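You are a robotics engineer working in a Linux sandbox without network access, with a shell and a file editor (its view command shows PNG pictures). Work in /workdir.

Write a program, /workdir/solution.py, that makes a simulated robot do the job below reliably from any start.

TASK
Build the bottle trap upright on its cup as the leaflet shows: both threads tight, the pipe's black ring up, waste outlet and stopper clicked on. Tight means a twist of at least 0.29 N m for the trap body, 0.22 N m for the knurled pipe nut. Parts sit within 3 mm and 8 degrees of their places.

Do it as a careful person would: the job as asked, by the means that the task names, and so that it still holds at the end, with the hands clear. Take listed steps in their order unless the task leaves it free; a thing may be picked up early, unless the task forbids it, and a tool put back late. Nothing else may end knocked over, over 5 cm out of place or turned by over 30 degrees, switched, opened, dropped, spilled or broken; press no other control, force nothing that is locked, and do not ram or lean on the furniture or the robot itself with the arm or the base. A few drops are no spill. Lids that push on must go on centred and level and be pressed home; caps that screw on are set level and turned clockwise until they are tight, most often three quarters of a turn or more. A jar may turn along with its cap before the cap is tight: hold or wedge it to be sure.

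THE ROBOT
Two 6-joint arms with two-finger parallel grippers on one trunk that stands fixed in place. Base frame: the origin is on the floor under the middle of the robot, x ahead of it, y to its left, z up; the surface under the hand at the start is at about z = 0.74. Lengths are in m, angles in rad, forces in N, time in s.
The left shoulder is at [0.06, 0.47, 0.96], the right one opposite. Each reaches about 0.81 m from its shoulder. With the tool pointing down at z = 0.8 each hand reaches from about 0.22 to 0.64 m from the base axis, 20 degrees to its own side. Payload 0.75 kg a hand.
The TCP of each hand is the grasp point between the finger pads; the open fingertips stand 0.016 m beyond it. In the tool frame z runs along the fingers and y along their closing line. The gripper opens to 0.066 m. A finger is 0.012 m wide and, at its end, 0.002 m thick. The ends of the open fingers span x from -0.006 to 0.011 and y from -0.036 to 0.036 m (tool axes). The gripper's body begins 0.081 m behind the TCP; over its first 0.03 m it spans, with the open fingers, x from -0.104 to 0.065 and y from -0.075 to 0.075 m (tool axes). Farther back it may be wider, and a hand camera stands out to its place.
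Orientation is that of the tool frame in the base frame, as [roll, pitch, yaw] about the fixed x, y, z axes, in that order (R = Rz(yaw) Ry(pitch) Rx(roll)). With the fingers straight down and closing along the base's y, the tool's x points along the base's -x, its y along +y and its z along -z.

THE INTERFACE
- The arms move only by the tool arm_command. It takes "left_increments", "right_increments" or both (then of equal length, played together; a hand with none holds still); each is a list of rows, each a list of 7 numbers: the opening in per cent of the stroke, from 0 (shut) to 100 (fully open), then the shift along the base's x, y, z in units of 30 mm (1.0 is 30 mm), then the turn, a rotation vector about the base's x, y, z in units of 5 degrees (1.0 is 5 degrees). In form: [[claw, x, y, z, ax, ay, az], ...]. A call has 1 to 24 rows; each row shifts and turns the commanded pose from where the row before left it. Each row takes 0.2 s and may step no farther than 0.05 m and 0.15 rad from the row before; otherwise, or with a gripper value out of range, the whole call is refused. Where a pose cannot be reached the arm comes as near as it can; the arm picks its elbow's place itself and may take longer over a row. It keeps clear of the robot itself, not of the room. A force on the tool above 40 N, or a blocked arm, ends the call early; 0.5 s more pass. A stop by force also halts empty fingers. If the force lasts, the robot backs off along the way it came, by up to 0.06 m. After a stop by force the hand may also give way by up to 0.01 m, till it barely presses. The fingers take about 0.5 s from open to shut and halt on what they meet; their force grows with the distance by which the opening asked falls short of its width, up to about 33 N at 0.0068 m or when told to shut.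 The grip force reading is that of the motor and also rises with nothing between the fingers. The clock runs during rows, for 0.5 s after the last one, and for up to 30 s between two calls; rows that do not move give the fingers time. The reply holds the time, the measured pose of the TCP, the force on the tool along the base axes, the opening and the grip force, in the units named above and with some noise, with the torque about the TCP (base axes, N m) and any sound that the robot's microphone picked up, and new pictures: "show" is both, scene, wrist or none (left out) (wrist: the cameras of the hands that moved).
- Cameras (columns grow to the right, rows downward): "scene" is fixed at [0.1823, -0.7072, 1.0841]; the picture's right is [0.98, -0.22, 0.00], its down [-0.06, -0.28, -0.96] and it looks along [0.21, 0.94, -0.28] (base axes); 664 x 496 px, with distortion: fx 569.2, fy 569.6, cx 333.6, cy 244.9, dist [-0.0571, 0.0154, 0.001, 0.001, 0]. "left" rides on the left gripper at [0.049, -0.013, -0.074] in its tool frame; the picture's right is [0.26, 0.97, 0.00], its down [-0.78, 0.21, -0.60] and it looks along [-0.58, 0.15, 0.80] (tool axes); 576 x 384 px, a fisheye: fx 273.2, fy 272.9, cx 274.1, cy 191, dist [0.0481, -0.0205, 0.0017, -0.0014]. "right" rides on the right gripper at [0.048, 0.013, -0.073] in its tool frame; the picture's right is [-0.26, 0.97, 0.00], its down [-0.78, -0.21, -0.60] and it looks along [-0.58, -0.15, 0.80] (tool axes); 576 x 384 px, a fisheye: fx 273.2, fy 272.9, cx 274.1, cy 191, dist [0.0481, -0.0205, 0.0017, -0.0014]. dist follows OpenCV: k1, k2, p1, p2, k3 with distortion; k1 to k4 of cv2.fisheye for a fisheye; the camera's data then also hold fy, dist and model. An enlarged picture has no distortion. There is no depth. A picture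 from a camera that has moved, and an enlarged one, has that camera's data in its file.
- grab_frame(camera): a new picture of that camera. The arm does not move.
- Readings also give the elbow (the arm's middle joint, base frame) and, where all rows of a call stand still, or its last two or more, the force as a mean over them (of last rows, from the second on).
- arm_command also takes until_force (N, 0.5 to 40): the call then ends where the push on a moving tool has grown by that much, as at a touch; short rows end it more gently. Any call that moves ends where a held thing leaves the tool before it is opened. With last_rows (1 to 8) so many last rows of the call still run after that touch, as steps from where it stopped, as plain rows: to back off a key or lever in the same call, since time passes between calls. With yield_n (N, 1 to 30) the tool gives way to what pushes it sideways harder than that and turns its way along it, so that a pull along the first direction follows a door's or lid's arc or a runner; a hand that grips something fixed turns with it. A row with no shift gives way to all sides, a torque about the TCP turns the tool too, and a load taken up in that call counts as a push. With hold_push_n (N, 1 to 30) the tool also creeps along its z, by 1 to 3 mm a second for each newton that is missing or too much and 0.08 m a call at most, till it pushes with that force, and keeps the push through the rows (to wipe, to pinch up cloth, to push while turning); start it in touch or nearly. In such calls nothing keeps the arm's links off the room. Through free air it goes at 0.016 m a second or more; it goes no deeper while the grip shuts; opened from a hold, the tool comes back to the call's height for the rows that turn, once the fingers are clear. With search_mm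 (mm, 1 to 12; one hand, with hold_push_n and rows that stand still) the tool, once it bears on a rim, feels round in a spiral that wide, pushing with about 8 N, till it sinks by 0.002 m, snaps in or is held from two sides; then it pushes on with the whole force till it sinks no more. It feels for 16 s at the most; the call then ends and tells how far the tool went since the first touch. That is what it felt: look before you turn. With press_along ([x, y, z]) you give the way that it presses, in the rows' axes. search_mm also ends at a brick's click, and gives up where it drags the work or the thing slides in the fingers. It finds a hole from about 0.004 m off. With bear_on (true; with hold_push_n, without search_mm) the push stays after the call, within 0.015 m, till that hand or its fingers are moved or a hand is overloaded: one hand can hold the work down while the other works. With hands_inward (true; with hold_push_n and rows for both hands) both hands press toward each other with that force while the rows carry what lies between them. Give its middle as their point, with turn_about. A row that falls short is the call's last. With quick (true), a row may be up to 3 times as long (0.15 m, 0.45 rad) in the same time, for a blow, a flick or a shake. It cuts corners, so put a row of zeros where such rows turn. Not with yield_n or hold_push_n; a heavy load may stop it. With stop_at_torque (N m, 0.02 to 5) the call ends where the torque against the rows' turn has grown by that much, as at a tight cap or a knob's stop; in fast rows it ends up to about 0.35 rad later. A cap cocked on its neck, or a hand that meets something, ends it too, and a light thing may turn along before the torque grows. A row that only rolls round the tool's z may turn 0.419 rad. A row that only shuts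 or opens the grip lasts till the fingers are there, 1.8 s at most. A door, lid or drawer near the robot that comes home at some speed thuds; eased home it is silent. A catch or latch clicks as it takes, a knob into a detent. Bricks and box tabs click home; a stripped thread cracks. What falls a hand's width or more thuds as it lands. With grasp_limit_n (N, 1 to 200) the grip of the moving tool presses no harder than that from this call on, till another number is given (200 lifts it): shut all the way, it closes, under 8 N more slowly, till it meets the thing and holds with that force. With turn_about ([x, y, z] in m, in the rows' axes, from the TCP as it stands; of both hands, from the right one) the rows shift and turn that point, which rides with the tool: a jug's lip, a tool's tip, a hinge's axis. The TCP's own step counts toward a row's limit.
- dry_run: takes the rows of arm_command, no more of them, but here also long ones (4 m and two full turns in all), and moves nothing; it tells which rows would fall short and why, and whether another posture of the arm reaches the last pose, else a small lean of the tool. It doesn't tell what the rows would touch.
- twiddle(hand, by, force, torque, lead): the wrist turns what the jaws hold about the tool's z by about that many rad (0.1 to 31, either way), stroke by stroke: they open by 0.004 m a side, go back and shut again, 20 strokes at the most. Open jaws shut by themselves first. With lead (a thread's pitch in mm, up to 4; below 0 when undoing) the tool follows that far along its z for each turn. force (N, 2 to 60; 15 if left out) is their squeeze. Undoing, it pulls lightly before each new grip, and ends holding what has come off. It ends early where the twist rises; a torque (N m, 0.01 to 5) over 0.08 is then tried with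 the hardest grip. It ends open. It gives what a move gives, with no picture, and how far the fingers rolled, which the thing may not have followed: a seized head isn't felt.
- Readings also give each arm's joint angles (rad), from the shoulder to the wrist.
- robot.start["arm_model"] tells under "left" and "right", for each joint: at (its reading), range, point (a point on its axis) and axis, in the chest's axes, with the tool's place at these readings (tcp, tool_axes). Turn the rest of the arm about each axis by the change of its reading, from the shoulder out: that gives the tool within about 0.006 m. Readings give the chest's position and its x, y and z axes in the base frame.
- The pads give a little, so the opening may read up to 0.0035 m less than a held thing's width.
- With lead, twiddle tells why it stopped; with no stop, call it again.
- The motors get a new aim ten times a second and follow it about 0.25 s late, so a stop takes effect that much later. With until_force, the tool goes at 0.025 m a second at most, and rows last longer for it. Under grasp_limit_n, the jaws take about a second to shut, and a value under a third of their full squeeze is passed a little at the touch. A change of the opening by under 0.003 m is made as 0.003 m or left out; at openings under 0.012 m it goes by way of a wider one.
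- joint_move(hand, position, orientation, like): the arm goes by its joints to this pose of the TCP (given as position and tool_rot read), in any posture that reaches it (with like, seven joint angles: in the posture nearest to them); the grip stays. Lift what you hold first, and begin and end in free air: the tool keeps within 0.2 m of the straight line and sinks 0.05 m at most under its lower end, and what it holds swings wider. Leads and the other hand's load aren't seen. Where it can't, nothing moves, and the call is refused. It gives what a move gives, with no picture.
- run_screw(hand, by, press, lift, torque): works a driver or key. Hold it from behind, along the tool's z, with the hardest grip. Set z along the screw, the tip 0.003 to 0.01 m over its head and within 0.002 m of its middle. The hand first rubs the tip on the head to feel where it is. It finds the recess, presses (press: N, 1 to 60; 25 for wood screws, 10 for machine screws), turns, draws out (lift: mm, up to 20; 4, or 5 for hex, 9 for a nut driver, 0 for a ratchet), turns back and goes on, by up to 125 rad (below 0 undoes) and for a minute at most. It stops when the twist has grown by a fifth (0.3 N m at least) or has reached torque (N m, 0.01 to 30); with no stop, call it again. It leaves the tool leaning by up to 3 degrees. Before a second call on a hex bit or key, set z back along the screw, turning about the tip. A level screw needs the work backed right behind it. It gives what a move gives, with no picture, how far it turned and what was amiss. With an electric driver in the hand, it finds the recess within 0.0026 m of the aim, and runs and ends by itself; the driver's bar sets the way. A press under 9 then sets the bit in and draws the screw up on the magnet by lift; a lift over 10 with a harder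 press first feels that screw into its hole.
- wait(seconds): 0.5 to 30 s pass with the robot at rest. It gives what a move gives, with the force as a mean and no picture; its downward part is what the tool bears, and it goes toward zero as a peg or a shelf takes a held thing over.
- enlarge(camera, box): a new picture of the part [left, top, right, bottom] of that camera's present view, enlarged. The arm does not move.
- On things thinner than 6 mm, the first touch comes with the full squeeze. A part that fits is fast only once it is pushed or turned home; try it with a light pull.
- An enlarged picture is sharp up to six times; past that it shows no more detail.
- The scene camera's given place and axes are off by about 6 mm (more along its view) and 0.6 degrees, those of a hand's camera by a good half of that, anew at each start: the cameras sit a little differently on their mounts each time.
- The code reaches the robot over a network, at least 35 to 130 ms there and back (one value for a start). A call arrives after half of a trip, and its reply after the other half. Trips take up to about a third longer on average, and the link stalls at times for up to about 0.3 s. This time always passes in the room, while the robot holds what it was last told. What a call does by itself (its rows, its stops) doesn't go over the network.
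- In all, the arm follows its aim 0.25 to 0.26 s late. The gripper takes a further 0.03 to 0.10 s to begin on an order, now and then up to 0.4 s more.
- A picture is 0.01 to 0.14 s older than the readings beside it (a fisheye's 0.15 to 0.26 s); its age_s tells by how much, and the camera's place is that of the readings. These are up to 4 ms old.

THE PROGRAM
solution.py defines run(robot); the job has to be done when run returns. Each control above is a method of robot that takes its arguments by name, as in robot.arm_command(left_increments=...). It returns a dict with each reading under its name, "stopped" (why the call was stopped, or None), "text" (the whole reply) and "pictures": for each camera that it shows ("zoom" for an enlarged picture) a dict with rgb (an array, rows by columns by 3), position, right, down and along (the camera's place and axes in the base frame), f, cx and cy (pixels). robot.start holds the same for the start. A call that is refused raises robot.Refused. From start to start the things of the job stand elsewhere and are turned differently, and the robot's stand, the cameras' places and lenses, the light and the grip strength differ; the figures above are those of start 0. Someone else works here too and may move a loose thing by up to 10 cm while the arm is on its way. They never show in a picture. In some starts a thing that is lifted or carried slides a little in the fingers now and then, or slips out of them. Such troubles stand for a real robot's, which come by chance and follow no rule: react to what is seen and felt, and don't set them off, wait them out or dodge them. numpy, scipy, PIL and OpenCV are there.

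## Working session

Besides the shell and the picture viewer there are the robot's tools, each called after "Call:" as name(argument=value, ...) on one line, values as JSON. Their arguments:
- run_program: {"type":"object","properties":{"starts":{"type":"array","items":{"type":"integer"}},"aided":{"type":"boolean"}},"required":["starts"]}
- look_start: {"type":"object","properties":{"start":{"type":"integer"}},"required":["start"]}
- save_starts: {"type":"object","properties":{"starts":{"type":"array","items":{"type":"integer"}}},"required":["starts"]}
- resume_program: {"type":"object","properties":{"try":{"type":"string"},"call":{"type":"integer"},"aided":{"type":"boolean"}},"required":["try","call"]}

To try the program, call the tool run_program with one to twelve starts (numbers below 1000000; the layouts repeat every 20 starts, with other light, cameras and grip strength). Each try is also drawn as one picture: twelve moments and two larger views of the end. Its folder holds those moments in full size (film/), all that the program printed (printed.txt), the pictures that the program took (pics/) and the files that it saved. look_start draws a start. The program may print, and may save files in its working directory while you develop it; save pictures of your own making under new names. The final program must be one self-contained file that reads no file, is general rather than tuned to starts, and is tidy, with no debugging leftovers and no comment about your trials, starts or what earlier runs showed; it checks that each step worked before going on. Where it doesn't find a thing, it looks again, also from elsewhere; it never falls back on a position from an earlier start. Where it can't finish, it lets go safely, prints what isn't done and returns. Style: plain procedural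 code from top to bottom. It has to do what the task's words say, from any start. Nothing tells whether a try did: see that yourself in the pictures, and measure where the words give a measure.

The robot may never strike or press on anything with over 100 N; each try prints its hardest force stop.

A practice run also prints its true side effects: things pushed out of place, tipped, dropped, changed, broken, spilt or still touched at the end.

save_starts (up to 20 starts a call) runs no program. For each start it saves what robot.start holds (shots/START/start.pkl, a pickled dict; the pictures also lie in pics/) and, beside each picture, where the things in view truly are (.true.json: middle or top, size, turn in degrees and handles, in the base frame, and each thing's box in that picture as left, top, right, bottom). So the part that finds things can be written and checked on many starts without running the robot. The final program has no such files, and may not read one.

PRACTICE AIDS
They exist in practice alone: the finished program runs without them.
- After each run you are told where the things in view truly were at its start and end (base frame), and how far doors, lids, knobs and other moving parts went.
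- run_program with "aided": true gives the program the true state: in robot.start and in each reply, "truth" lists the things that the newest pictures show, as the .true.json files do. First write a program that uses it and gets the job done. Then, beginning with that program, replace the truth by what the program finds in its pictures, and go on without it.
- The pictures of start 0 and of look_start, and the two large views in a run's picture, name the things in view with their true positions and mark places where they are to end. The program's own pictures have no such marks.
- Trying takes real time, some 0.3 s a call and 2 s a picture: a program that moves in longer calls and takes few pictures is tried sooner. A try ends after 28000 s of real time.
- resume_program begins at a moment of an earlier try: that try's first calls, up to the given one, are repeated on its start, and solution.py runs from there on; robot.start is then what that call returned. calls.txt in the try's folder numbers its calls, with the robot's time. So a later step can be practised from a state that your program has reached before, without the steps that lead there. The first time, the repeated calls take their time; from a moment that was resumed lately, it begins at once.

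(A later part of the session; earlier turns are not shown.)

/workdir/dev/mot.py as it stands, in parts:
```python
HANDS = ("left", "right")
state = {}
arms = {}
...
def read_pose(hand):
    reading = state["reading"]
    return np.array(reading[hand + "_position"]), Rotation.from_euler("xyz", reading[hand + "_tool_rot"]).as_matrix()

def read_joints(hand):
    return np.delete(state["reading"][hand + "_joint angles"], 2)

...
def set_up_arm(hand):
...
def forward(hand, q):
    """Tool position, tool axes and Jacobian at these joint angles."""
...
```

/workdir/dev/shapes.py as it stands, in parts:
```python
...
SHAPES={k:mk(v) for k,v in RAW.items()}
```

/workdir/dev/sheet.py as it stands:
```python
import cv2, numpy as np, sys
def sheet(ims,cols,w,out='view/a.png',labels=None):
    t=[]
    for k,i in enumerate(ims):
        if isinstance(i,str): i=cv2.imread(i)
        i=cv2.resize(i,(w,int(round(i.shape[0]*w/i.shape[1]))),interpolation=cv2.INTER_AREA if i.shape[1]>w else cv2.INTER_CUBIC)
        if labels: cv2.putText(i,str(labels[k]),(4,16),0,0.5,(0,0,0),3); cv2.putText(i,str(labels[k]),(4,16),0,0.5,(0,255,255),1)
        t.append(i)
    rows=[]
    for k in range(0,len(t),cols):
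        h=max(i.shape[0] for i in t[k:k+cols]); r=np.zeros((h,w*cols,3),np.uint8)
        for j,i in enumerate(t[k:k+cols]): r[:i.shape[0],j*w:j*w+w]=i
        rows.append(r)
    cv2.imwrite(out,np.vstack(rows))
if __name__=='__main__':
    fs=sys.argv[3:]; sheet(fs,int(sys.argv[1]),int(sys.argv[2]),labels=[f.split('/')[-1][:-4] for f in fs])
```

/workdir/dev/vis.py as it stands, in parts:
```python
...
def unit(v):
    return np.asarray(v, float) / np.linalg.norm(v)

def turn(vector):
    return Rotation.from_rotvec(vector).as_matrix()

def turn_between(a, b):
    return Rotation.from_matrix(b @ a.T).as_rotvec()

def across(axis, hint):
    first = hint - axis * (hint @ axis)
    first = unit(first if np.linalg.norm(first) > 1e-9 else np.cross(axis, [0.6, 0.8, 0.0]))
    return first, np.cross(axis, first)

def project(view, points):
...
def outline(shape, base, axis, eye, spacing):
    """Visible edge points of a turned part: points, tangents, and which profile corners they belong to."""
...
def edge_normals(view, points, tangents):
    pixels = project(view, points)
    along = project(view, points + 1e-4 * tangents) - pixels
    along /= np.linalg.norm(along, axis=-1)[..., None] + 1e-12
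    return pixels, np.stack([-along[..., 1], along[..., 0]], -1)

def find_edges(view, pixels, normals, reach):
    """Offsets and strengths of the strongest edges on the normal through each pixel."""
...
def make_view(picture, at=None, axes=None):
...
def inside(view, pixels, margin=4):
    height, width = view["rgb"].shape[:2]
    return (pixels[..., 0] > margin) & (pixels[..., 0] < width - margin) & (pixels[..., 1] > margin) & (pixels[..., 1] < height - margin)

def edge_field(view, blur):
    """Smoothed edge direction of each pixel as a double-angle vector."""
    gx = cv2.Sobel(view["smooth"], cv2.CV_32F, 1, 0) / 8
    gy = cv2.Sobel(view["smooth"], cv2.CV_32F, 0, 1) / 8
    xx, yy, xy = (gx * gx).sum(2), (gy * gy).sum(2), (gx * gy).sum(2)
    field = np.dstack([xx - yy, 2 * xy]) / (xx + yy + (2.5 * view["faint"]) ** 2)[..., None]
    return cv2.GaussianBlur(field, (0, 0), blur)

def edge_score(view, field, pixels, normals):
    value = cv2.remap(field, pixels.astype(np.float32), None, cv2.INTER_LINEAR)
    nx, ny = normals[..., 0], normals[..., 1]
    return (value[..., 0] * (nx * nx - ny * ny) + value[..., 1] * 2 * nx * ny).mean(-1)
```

View /workdir/view/a.png

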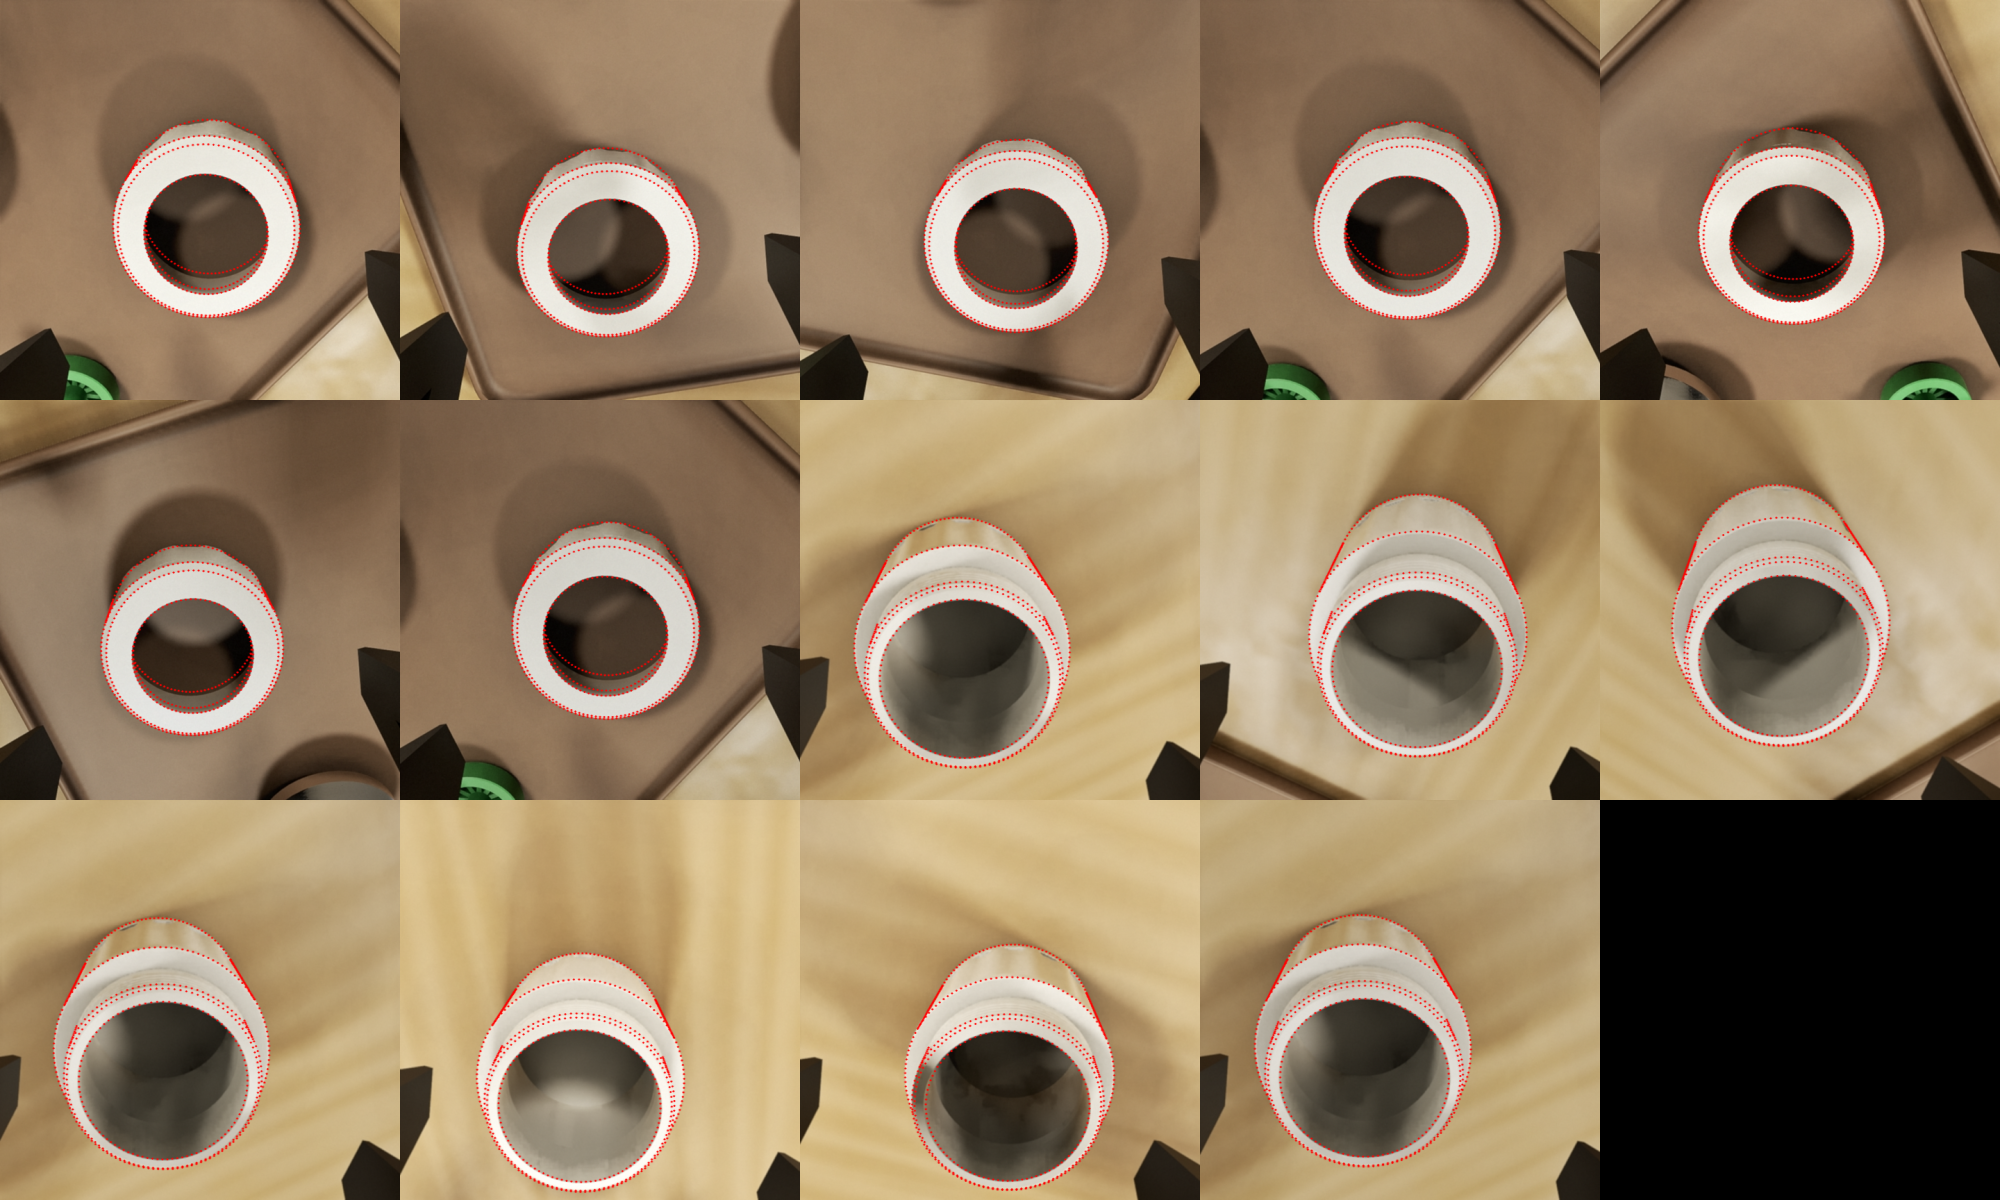

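```bash
cd /workdir; cat > dev/a7.py <<'EOF'
import sys; sys.path.insert(0,'dev')
from fit0 import *
from scipy.optimize import least_squares
exec(open('dev/mot.py').read())
class Rb: pass
for run,s in (('006_start0',0),('004_start0',0),('005_start3',3)):
  L=pickle.load(open(f'runs/{run}/log.pkl','rb')); rb=Rb(); rb.start=pickle.load(open(f'shots/{s}/start.pkl','rb')); state.update(robot=rb,reading=rb.start)
  for h in HANDS:
    set_up_arm(h); obs=[]
    for l in L:
        if l['name']!='enlarge' or l['kw']['camera']!=h: continue
        v=make_view(l['r']['pictures']['zoom']); state['reading']=l['last']; p,R=read_pose(h); pf,Rf,_=forward(h,read_joints(h))
        obs.append((p,R,pf,Rf,v['at'],v['axes']))
    if len(obs)<5: continue
    print(run,h,'read-FK pos',np.mean([o[0]-o[2] for o in obs],0)*1e3,np.std([o[0]-o[2] for o in obs],0)*1e3,'rot',np.degrees(np.mean([turn_between(o[3],o[1]) for o in obs],0)),np.degrees(np.std([turn_between(o[3],o[1]) for o in obs],0)))
    for nm,i in (('read',0),('fk',2)):
        def res(x): return np.concatenate([np.r_[(o[i]+o[i+1]@x[:3]+x[3:6]-o[4])*1e3,np.degrees(turn_between(turn(x[6:9])@o[i+1]@turn(x[9:12])@arms[h]['eye_axes'],o[5]))] for o in obs]+[x[3:9]*10])
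        r=least_squares(res,np.zeros(12)); print('   ',nm,'m',r.x[:3]*1e3,'d',r.x[3:6]*1e3,'wr',np.degrees(r.x[6:9]),'tr',np.degrees(r.x[9:]),'rms',r.fun[:-6].reshape(-1,6).std(0))
for s in range(6):
    st=pickle.load(open(f'shots/{s}/start.pkl','rb')); rb.start=st; state['reading']=st
    for h in HANDS:
        set_up_arm(h); a=arms[h]; p,R=read_pose(h); pf,Rf,_=forward(h,read_joints(h))
        print(s,h,a['eye']*1e3,a['eye_axes'].T.round(3).tolist(),(p-pf)*1e3,np.degrees(turn_between(Rf,R)))
print(a['points'],a['axes'].round(4).tolist(),a['tcp'],a['tool'].round(4).tolist())
EOF
python3 dev/a7.py
```

```text
006_start0 left read-FK pos [ 0.38  0.1  -0.02] [0.24 0.26 0.35] rot [0.   0.03 0.05] [0.05 0.06 0.05]
    read m [ 48.66 -12.9  -71.87] d [ 0.25 -1.6   2.01] wr [ 0.05  0.01 -0.01] tr [ 0.01 -0.07  0.01] rms [0.09 0.14 0.12 0.03 0.03 0.03]
    fk m [ 48.67 -12.74 -79.99] d [ 0.57 -1.63 -6.1 ] wr [ 0.05  0.02 -0.07] tr [ 0.02 -0.04 -0.1 ] rms [0.18 0.22 0.4  0.04 0.04 0.05]
006_start0 right read-FK pos [ 0.17 -0.09  0.28] [0.15 0.33 0.34] rot [ 0.    0.01 -0.06] [0.08 0.04 0.08]
    read m [ 47.81  12.67 -71.26] d [ 0.54 -0.19  2.09] wr [0.04 0.01 0.02] tr [ -0.6   -1.91 -26.23] rms [0.11 0.12 0.16 0.03 0.02 0.04]
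    fk m [ 47.77  12.69 -70.96] d [ 0.69 -0.27  2.7 ] wr [ 0.05 -0.01  0.02] tr [ -0.62  -1.89 -26.17] rms [0.17 0.25 0.33 0.06 0.03 0.05]
004_start0 left read-FK pos [0.2  0.17 0.01] [0.18 0.22 0.23] rot [0.01 0.01 0.03] [0.04 0.05 0.06]
    read m [ 48.4  -13.05 -74.09] d [ 0.2  -1.42 -0.2 ] wr [ 0.07  0.02 -0.04] tr [ 0.04 -0.05 -0.03] rms [0.07 0.13 0.15 0.04 0.03 0.04]
    fk m [ 48.47 -12.6  -74.28] d [ 0.28 -1.73 -0.34] wr [-0.01  0.1  -0.02] tr [-0.07 -0.07 -0.  ] rms [0.1  0.16 0.21 0.01 0.04 0.04]
004_start0 right read-FK pos [ 0.29 -0.16  0.18] [0.26 0.29 0.2 ] rot [ 0.02  0.01 -0.05] [0.04 0.05 0.05]
    read m [ 47.72  11.64 -73.19] d [-0.28  0.44  0.14] wr [ 0.07 -0.07 -0.04] tr [ -1.31  -0.2  -15.82] rms [0.1  0.13 0.06 0.03 0.03 0.03]
    fk m [ 47.83  12.34 -73.66] d [ 0.64 -0.02 -0.09] wr [ 0.06  0.09 -0.05] tr [ -1.2   -0.31 -15.81] rms [0.23 0.27 0.18 0.02 0.04 0.05]
005_start3 left read-FK pos [0.01 0.02 0.15] [0.25 0.27 0.34] rot [-0.02 -0.01 -0.  ] [0.05 0.05 0.06]
    read m [ 48.48 -13.07 -73.85] d [1.26 1.24 0.05] wr [ 0.04 -0.04  0.05] tr [-0.03  0.05  0.04] rms [0.15 0.14 0.13 0.04 0.04 0.04]
    fk m [ 48.61 -12.57 -74.01] d [1.03 0.81 0.06] wr [ 0.02 -0.01  0.04] tr [-0.06  0.01  0.04] rms [0.23 0.21 0.29 0.04 0.04 0.06]
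0 left [ 48.38 -14.32 -73.95] [[0.255, 0.967, -0.0], [-0.776, 0.205, -0.596], [-0.576, 0.153, 0.803]] [ 0.1  -0.02 -0.41] [0.09 0.04 0.03]
0 right [ 47.46  12.58 -73.57] [[-0.257, 0.966, -0.002], [-0.776, -0.208, -0.596], [-0.576, -0.152, 0.803]] [ 0.58 -0.15  0.3 ] [ 0.01 -0.03 -0.04]
1 left [ 47.99 -11.45 -73.83] [[0.254, 0.967, -0.001], [-0.777, 0.204, -0.596], [-0.576, 0.152, 0.803]] [-0.3   0.25  0.02] [ 0.03 -0.02  0.04]
1 right [ 48.89  13.21 -74.28] [[-0.257, 0.966, 0.001], [-0.776, -0.206, -0.596], [-0.575, -0.154, 0.803]] [-0.34  0.15  0.7 ] [ 0.03 -0.05  0.09]
2 left [ 50.02 -12.92 -74.11] [[0.257, 0.966, -0.001], [-0.775, 0.206, -0.597], [-0.577, 0.154, 0.802]] [-0.41 -0.21  0.22] [-0.02  0.   -0.08]
2 right [ 48.64  12.4  -74.29] [[-0.254, 0.967, -0.001], [-0.775, -0.204, -0.597], [-0.578, -0.151, 0.802]] [-0.13  0.21 -0.64] [ 0.02  0.09 -0.02]
3 left [ 47.15 -11.84 -74.13] [[0.257, 0.967, 0.0], [-0.775, 0.206, -0.597], [-0.577, 0.153, 0.802]] [0.05 0.3  0.14] [-0.01 -0.04  0.04]
3 right [ 48.67  13.34 -74.23] [[-0.255, 0.967, -0.0], [-0.776, -0.205, -0.597], [-0.578, -0.152, 0.802]] [ 0.07 -0.02  0.07] [ 0.04 -0.03 -0.08]
4 left [ 49.39 -14.15 -74.04] [[0.257, 0.966, -0.001], [-0.776, 0.206, -0.596], [-0.576, 0.154, 0.803]] [ 0.15 -0.46 -0.26] [-0.08 -0.03 -0.02]
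4 right [ 47.9   12.18 -74.56] [[-0.255, 0.967, -0.001], [-0.777, -0.205, -0.596], [-0.576, -0.151, 0.803]] [ 0.06 -0.01 -0.29] [-0.03 -0.03 -0.03]
5 left [ 47.99 -14.02 -74.15] [[0.253, 0.967, -0.002], [-0.777, 0.202, -0.596], [-0.576, 0.152, 0.803]] [ 0.36  0.18 -0.41] [0.03 0.   0.09]
5 right [ 47.98  12.61 -74.48] [[-0.257, 0.966, -0.001], [-0.776, -0.208, -0.595], [-0.575, -0.152, 0.804]] [ 0.01  0.48 -0.18] [-0.03 -0.02  0.03]
[[ 0.06 -0.47  0.91]
 [ 0.06 -0.47  0.96]
 [ 0.12 -0.45  1.26]
 [ 0.3  -0.37  1.25]
 [ 0.39 -0.34  1.24]
 [ 0.39 -0.34  1.13]] [[0.0, 0.0, 1.0], [-0.3687, 0.9295, 0.0], [-0.3687, 0.9295, 0.0], [0.9273, 0.3678, -0.0694], [-0.3686, 0.9296, 0.0018], [-0.0131, -0.0033, -0.9999]] [ 0.39 -0.34  1.04] [[-0.9999, -0.0019, -0.0123], [-0.0019, 1.0, -0.0033], [0.0123, -0.0033, -0.9999]]
```

```bash
cd /workdir; cat > dev/a8.py <<'EOF'
import sys; sys.path.insert(0,'dev')
from fit0 import *
from scipy.optimize import least_squares
V=[]
for run in ('006_start0','005_start3'):
  for l in pickle.load(open(f'runs/{run}/log.pkl','rb')):
    if l['tag']=='fingers' and l['name']=='enlarge' and l['kw']['box'][0]==150:
        h=l['kw']['camera']; s=-1 if h=='left' else 1
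        ax=np.array([[-0.2555*s,0.9667,0],[-0.776,-0.2055*s,-0.596],[-0.5765,-0.1525*s,0.803]]).T; u,_,vt=np.linalg.svd(ax)
        v=make_view(l['r']['pictures']['zoom'],np.array([48.4,12.8*s,-74.1])/1e3,u@vt); v['gap']=l['last'][h+'_finger_gap']; v['id']=(run,h); V.append(v)
ids=sorted({v['id'] for v in V}); print(ids)
# triangulate from clicked corners of run 005
v=[v for v in V if v['id'][0]=='005_start3']
def tri(obs,s): return least_squares(lambda x:np.concatenate([project(v[k],x+[0,s*v[k]['gap']/2,0])-np.array(p) for k,p in obs]),[0,0,0.016]).x*1e3
print(tri([(0,(117,123.7)),(1,(186.7,140.7))],-1),tri([(0,(113,170.5)),(1,(179,186))],-1),tri([(0,(444.5,205.5)),(1,(385,190.3))],1),tri([(0,(424.3,245)),(1,(367.5,230.5))],1))
pickle.dump(V,open('dev/fingers.pkl','wb'))
sheet([(np.sqrt(x['rgb'][...,::-1]/255.)*255).astype(np.uint8) for x in v[:3]],3,660)
EOF
python3 dev/a8.py
```

```text
[('005_start3', 'left'), ('006_start0', 'left'), ('006_start0', 'right')]
[ 5.91  1.49 18.86] [-3.92  1.55 18.67] [ 5.9   1.87 18.14] [-3.89  1.82 17.76]
```

View /workdir/view/a.png

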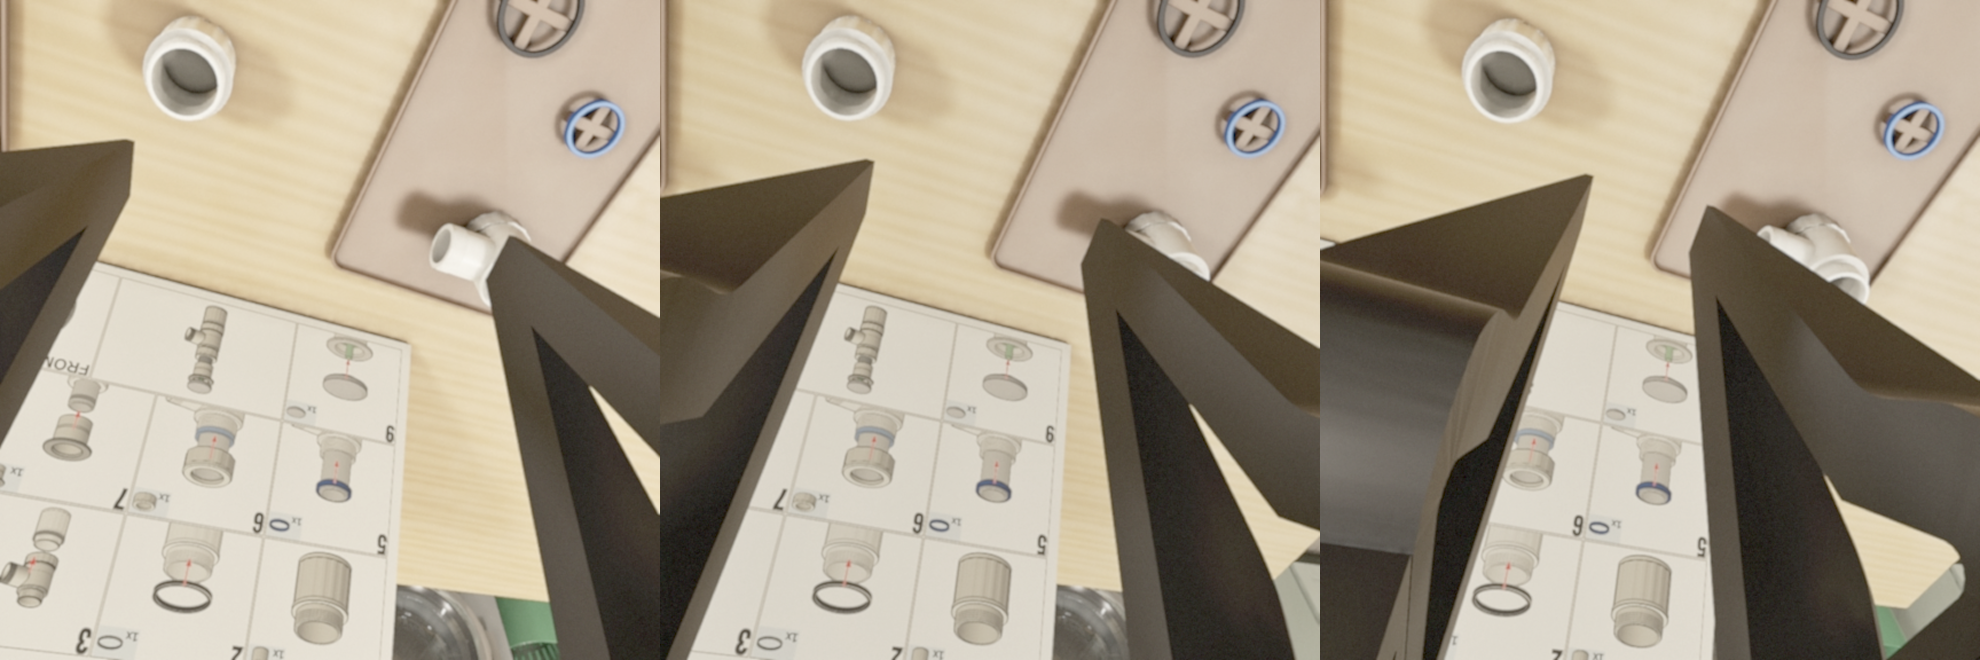

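```bash
cd /workdir; cat > dev/a9.py <<'EOF'
import sys; sys.path.insert(0,'dev')
from fit0 import *
from scipy.optimize import least_squares
V=[v for v in pickle.load(open('dev/fingers.pkl','rb')) if v['gap']>0.01]; ids=sorted({v['id'] for v in V})
def segs(m):
    A=np.array([8.3,0,16]); B=np.array([m[0],0,m[7]]); Ao=np.array([8.3,m[1],16]); C=np.array([m[2],m[3],-14]); D=np.array([m[4],m[5],-14])
    return [(Ao,C),(A,B),(B,D)]
def pts(m,gap,off):
    P=[];T=[]
    for s in (-1,1):
        for (a,b),n in zip(segs(m),(20,12,20)):
            t=np.linspace(0.08,0.92,n)[:,None]; p=(a+t*(b-a)+[0,m[6],0])/1e3; P.append((p+[0,gap/2,0])*[1,s,1]-off); T.append(np.tile(unit(b-a)*[1,s,1],(n,1)))
    return np.vstack(P),np.vstack(T)
m=np.array([-1.5,1.3,15.5,13,-14,1.5,0,16]); off={ids[0]:np.array([2.4,-1.7,-2.4])/1e3,ids[1]:np.array([2,0,0])/1e3,ids[2]:np.array([4,0,0])/1e3}
# coarse offsets from tip edges
for i in ids[1:]:
    g=np.arange(-8,8.1,0.5)/1e3; G=np.stack(np.meshgrid(g,g,g[::2]),-1).reshape(-1,3); sc=0
    for v in V:
        if v['id']!=i: continue
        P,T=pts(m,v['gap'],0); k=P[:,2]>0.006; pix,nor=edge_normals(v,P[k][None]-G[:,None],T[k][None]); sc=sc+edge_score(v,edge_field(v,2),pix,nor)
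    off[i]=G[sc.argmax()]; print(i,off[i]*1e3)
x=np.r_[m,np.concatenate([off[i] for i in ids])*1e3,np.zeros(9)]
def proj(x,v):
    k=ids.index(v['id']); P,T=pts(x[:8],v['gap'],x[8+3*k:11+3*k]/1e3); w=dict(v); w['axes']=turn(np.radians(x[17+3*k:20+3*k]))@v['axes']; return edge_normals(w,P,T)
for reach in (25,15,8,4,3):
    D=[]
    for v in V:
        pix,nor=proj(x,v); d,w=find_edges(v,pix,nor,reach); D.append((pix+nor*d[:,:1],nor,inside(v,pix)))
    def res(x): return np.r_[np.concatenate([((proj(x,v)[0]-t)*n).sum(1)[ok] for v,(t,n,ok) in zip(V,D)]),x[17:]/0.35*0.5]
    r=least_squares(res,x,loss='cauchy',f_scale=reach/6); x=r.x; print(reach,x[:8],x[8:17],x[17:],np.median(np.abs(r.fun)))
ims=[]
for v in V:
    im=v['rgb'][...,::-1].copy()
    for u,w in proj(x,v)[0]: cv2.circle(im,(int(u*16),int(w*16)),20,(0,0,255),-1,cv2.LINE_AA,4)
    ims.append(im)
sheet(ims,3,576)
EOF
python3 dev/a9.py
```

```text
('006_start0', 'left') [ 4.5 -0.5  0. ]
('006_start0', 'right') [ 5.  1. -6.]
25 [ -1.44   2.01  14.55  14.85 -12.12   3.03   0.05  15.93] [ 2.26 -1.65 -2.18  4.86 -0.82 -0.2   5.6   1.36 -6.49] [ 0.13  0.02 -0.25 -0.05  0.05 -0.24  0.03 -0.12  0.02] 0.13341221481838406
15 [ -1.44   1.99  14.43  15.02 -12.01   2.92   0.04  15.94] [ 2.13 -1.64 -2.21  4.81 -0.82 -0.15  5.67  1.23 -6.43] [ 0.13  0.1  -0.25 -0.05  0.07 -0.24 -0.02 -0.17 -0.04] 0.11832139506605413
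8 [ -1.48   1.91  14.38  15.02 -12.02   2.91   0.04  15.94] [ 2.05 -1.59 -2.22  4.74 -0.84 -0.15  5.72  1.13 -6.41] [ 0.16  0.13 -0.25 -0.06  0.09 -0.25 -0.05 -0.22 -0.07] 0.11435330262072073
4 [ -1.5    1.89  14.39  15.   -12.     2.9    0.04  15.94] [ 2.03 -1.6  -2.22  4.75 -0.83 -0.14  5.77  1.09 -6.38] [ 0.16  0.14 -0.26 -0.05  0.08 -0.25 -0.07 -0.27 -0.09] 0.11067841185556092
3 [ -1.5    1.89  14.41  14.97 -11.98   2.9    0.04  15.94] [ 2.05 -1.61 -2.21  4.77 -0.82 -0.13  5.79  1.08 -6.38] [ 0.15  0.12 -0.27 -0.05  0.06 -0.25 -0.08 -0.28 -0.09] 0.10794146591876033
```

View /workdir/view/a.png

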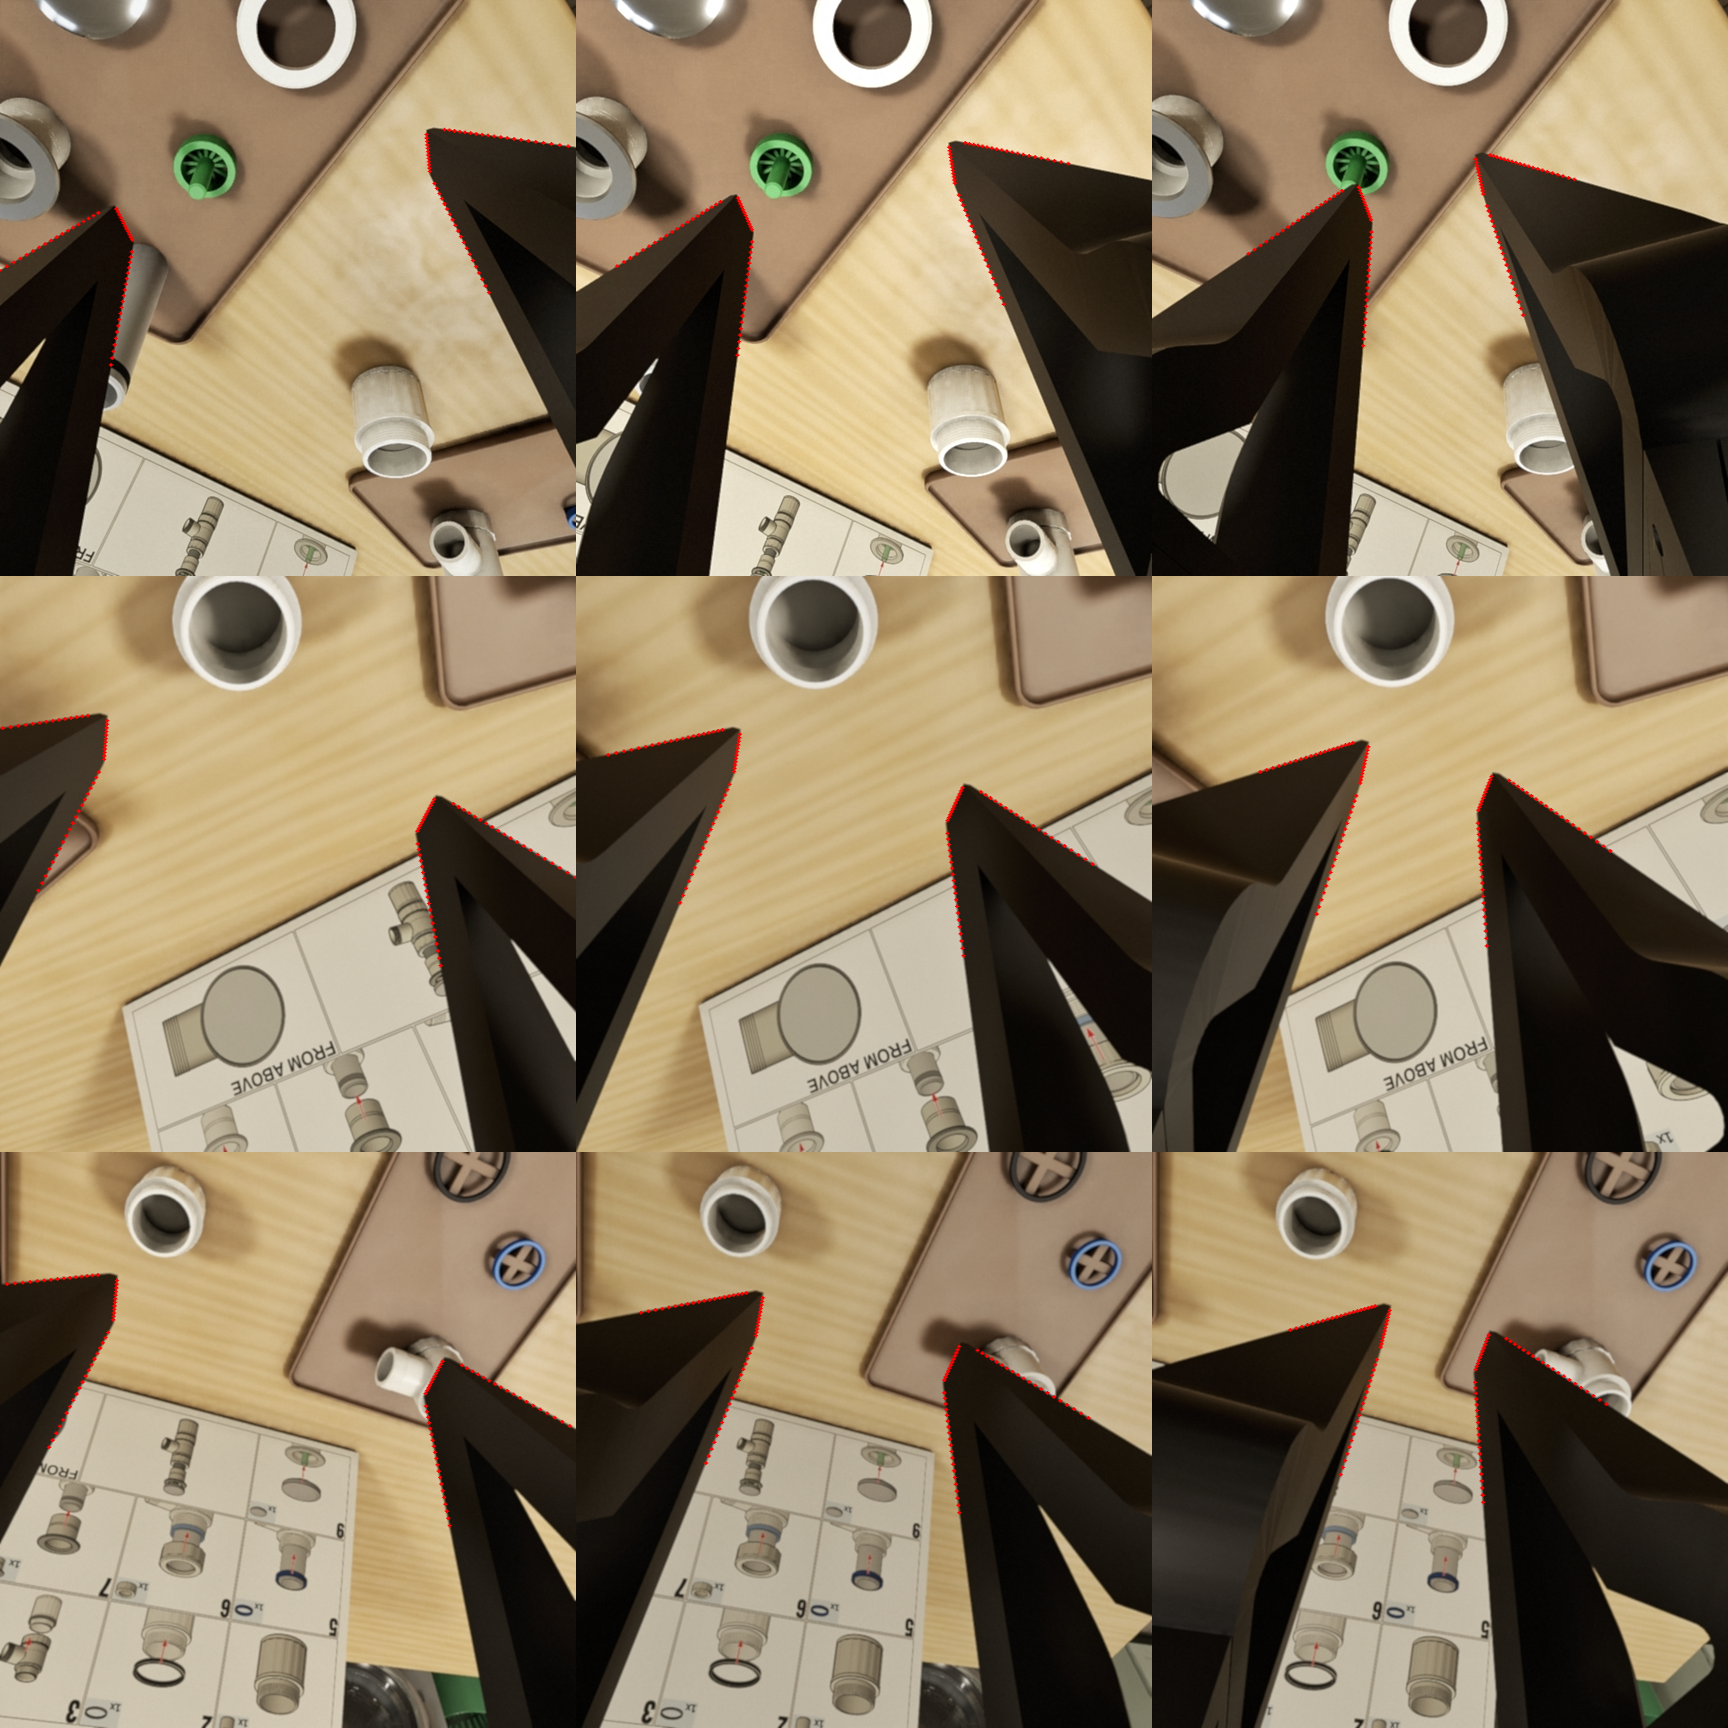

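```bash
cd /workdir; cat > dev/a10.py <<'EOF'
exec(open('dev/a9.py').read().split("m=np.array([-1.5")[0])
m=np.array([ -1.5,1.89,14.41,14.97,-11.98,2.9,0.04,15.94]); out=[]
for k in range(20):
  st=pickle.load(open(f'shots/{k}/start.pkl','rb'))
  for h in ('left','right'):
    s=-1 if h=='left' else 1
    ax=np.array([[-0.2555*s,0.9667,0],[-0.776,-0.2055*s,-0.596],[-0.5765,-0.1525*s,0.803]]).T; u,_,vt=np.linalg.svd(ax)
    v=make_view(st['pictures'][h],np.array([48.4,12.8*s,-74.1])/1e3,u@vt); gap=st[h+'_finger_gap']
    g=np.arange(-9,9.1,0.75)/1e3; G=np.stack(np.meshgrid(g,g,g),-1).reshape(-1,3)
    P,T=pts(m,gap,0); pix,nor=edge_normals(v,P[None]-G[:,None],T[None]); x=G[edge_score(v,edge_field(v,1.2),pix,nor).argmax()]*1e3
    for reach in (4,3,2):
        pix,nor=edge_normals(v,P-x/1e3,T); d,w=find_edges(v,pix,nor,reach); t=pix+nor*d[:,:1]
        r=least_squares(lambda x:((project(v,P-x/1e3)-t)*nor).sum(1),x,loss='cauchy',f_scale=0.4); x=r.x
    out.append(x); print(k,h,x,np.median(np.abs(r.fun)).round(2))
out=np.array(out); print(out.mean(0),out.std(0),out[::2].mean(0),out[1::2].mean(0))
EOF
python3 dev/a10.py
```

```text
0 left [ 4.71 -0.21  0.31] 0.15
0 right [ 5.13  1.42 -6.07] 0.11
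1 left [-3.12  1.78  7.63] 0.24
1 right [-0.31  0.5  -4.7 ] 0.07
2 left [-1.61  2.99 -2.45] 0.18
2 right [ 5.46  2.77 -4.55] 0.22
3 left [ 2.07 -1.31 -1.7 ] 0.18
3 right [1.36 0.04 4.14] 0.11
4 left [-2.91 -3.09 -1.4 ] 0.08
4 right [ 3.93  1.78 -4.32] 0.19
5 left [-3.69 -0.08  0.8 ] 0.11
5 right [-1.95 -0.41  2.18] 0.13
6 left [ 2.02  0.08 -1.74] 0.13
6 right [-2.05  3.95 -1.88] 0.11
7 left [ 2.2   2.39 -3.32] 0.13
7 right [-4.02 -0.6  -0.28] 0.09
8 left [ 0.84 -0.84 -1.21] 0.11
8 right [ 1.13  4.75 -2.53] 0.32
9 left [ 1.23 -0.98 -2.4 ] 0.09
9 right [ 1.58  1.41 -4.49] 0.24
10 left [-3.82  2.29  0.67] 0.25
10 right [ 1.8  -0.67  1.78] 0.16
11 left [-2.04  0.54 -0.27] 0.13
11 right [-2.    0.78  5.11] 0.17
12 left [ 2.1   1.94 -1.41] 0.11
12 right [-3.82 -3.07  5.41] 0.1
13 left [-1.75  2.49  3.68] 0.13
13 right [-5.93 -4.37  6.31] 0.12
14 left [ 2.28 -3.36 -3.91] 0.11
14 right [-0.9  -1.61  0.35] 0.35
15 left [ 0.76  1.21 -2.17] 0.18
15 right [ 5.58  2.52 -5.22] 0.13
16 left [1.85 1.59 0.08] 0.14
16 right [ 2.52  3.69 -5.71] 0.15
17 left [-1.55  2.62  0.83] 0.08
17 right [-0.15 -2.94 -2.35] 0.26
18 left [-1.67  1.5  -0.28] 0.08
18 right [-1.24  1.7  -2.63] 0.17
19 left [ 4.62 -0.41 -4.19] 0.06
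19 right [ 1.04 -1.56 -4.2 ] 0.11
[ 0.24  0.53 -0.9 ] [2.88 2.12 3.36] [ 0.13  0.56 -0.62] [ 0.36  0.5  -1.18]
```

```bash
cd /workdir
python3 - <<'EOF'
import pickle,numpy as np
np.set_printoptions(precision=4,suppress=True,linewidth=200)
for k in range(5):
  st=pickle.load(open(f'/workdir/shots/{k}/start.pkl','rb'))
  for h in ('left','right'):
    m=st['arm_model'][h]; T=np.array(m['tool_axes']); print(k,h,T@(np.array(m['tcp'])-m['point'][6])*1e3,T@np.array(m['axis'][6]),T@(np.array(m['tcp'])-m['point'][5])*1e3)
print(m['range']); print(st.keys())
EOF
```

```text
0 left [-0.0734 -0.0572 95.0117] [-0.0009  0.     -0.9999] [  0.054   -0.0639 199.7276]
0 right [ 0.0549 -0.0638 95.0103] [0.0008 0.0001 1.    ] [  0.1118  -0.0311 199.8206]
1 left [-0.0682 -0.0463 95.0112] [-0.0008  0.     -1.    ] [  0.0431   0.02   199.8268]
1 right [-0.0659 -0.0661 95.0142] [ 0.0008 -0.      1.    ] [  0.0794  -0.0744 199.7308]
2 left [-0.0603  0.0043 95.0104] [-0.0007  0.     -1.    ] [ -0.0094  -0.005  199.8227]
2 right [ 0.0818 -0.0335 95.0083] [ 0.0008 -0.      1.    ] [  0.1492  -0.0093 199.7167]
3 left [-0.0524 -0.0041 95.0104] [-0.0007  0.     -1.    ] [  0.1073  -0.0227 199.8236]
3 right [ 0.0399 -0.0622 95.0122] [0.0008 0.     1.    ] [  0.112    0.0021 199.7242]
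4 left [-0.0102 -0.0365 95.0114] [-0.0008  0.     -1.    ] [  0.0072   0.0006 199.7251]
4 right [ 0.0427  0.0163 95.0165] [0.0008 0.0001 1.0001] [  0.0982  -0.033  199.7358]
[[-3.05433, 3.05433], [-1.81514, 1.22173], [0.0, 0.0], [0.03491, 3.10669], [-3.05433, 3.05433], [-1.8326, 2.19911], [-3.05433, 3.05433]]
dict_keys(['stopped', 'text', 't', 'left_position', 'left_tool_rot', 'left_force', 'left_moment', 'left_finger_gap', 'left_grasp_force', 'left_joint angles', 'left_elbow', 'right_position', 'right_tool_rot', 'right_force', 'right_moment', 'right_finger_gap', 'right_grasp_force', 'right_joint angles', 'right_elbow', 'chest position', 'chest axes', 'pictures', 'arm_model'])
```

```bash
cd /workdir; cat > dev/a11.py <<'EOF'
import sys; sys.path.insert(0,'dev')
from fit0 import *
F=pickle.load(open('dev/fits004.pkl','rb'))+pickle.load(open('dev/fits005.pkl','rb'))[::20]
def unroll(v,base,axis,R=0.034,H=(-0.01,0.09),sc=9):
    # picture resampled on the plane through the axis that faces the camera
    e1,e2=across(axis,v['at']-base); xs=np.arange(-R*1e3*sc,R*1e3*sc)/sc/1e3; zs=np.arange(H[1]*1e3*sc,H[0]*1e3*sc,-1)/sc/1e3
    P=base+xs[None,:,None]*e2+zs[:,None,None]*axis
    im=cv2.remap(v['rgb'][...,::-1].copy(),project(v,P).astype(np.float32),None,cv2.INTER_CUBIC)
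    return im
names=sys.argv[1:]; ims=[]
for n,p,b,a in F:
    if n in names:
        v=make_view(p); pts,_,_=outline(SHAPES[n],b,a,v['at'],0.002); px=project(v,pts); lo=px.min(0)-15; hi=px.max(0)+15; c=(lo+hi)/2; r=(hi-lo).max()/2
        sc=1000/(2*r); M=np.array([[sc,0,500-sc*c[0]],[0,sc,500-sc*c[1]]]); g=v['rgb'][...,::-1].astype(np.float32); g=np.clip(g+1.5*(g-cv2.GaussianBlur(g,(0,0),3)),0,255).astype(np.uint8)
        im=cv2.warpAffine(g,M,(1000,1000),flags=cv2.INTER_CUBIC)
        for u,w in px*sc+M[:,2]: cv2.circle(im,(int(u*16),int(w*16)),24,(0,0,255),-1,cv2.LINE_AA,4)
        ims.append(im[::-1,::-1])
sheet(ims,2,1000)
EOF
python3 dev/a11.py cup body
```

```text
(no output)
```

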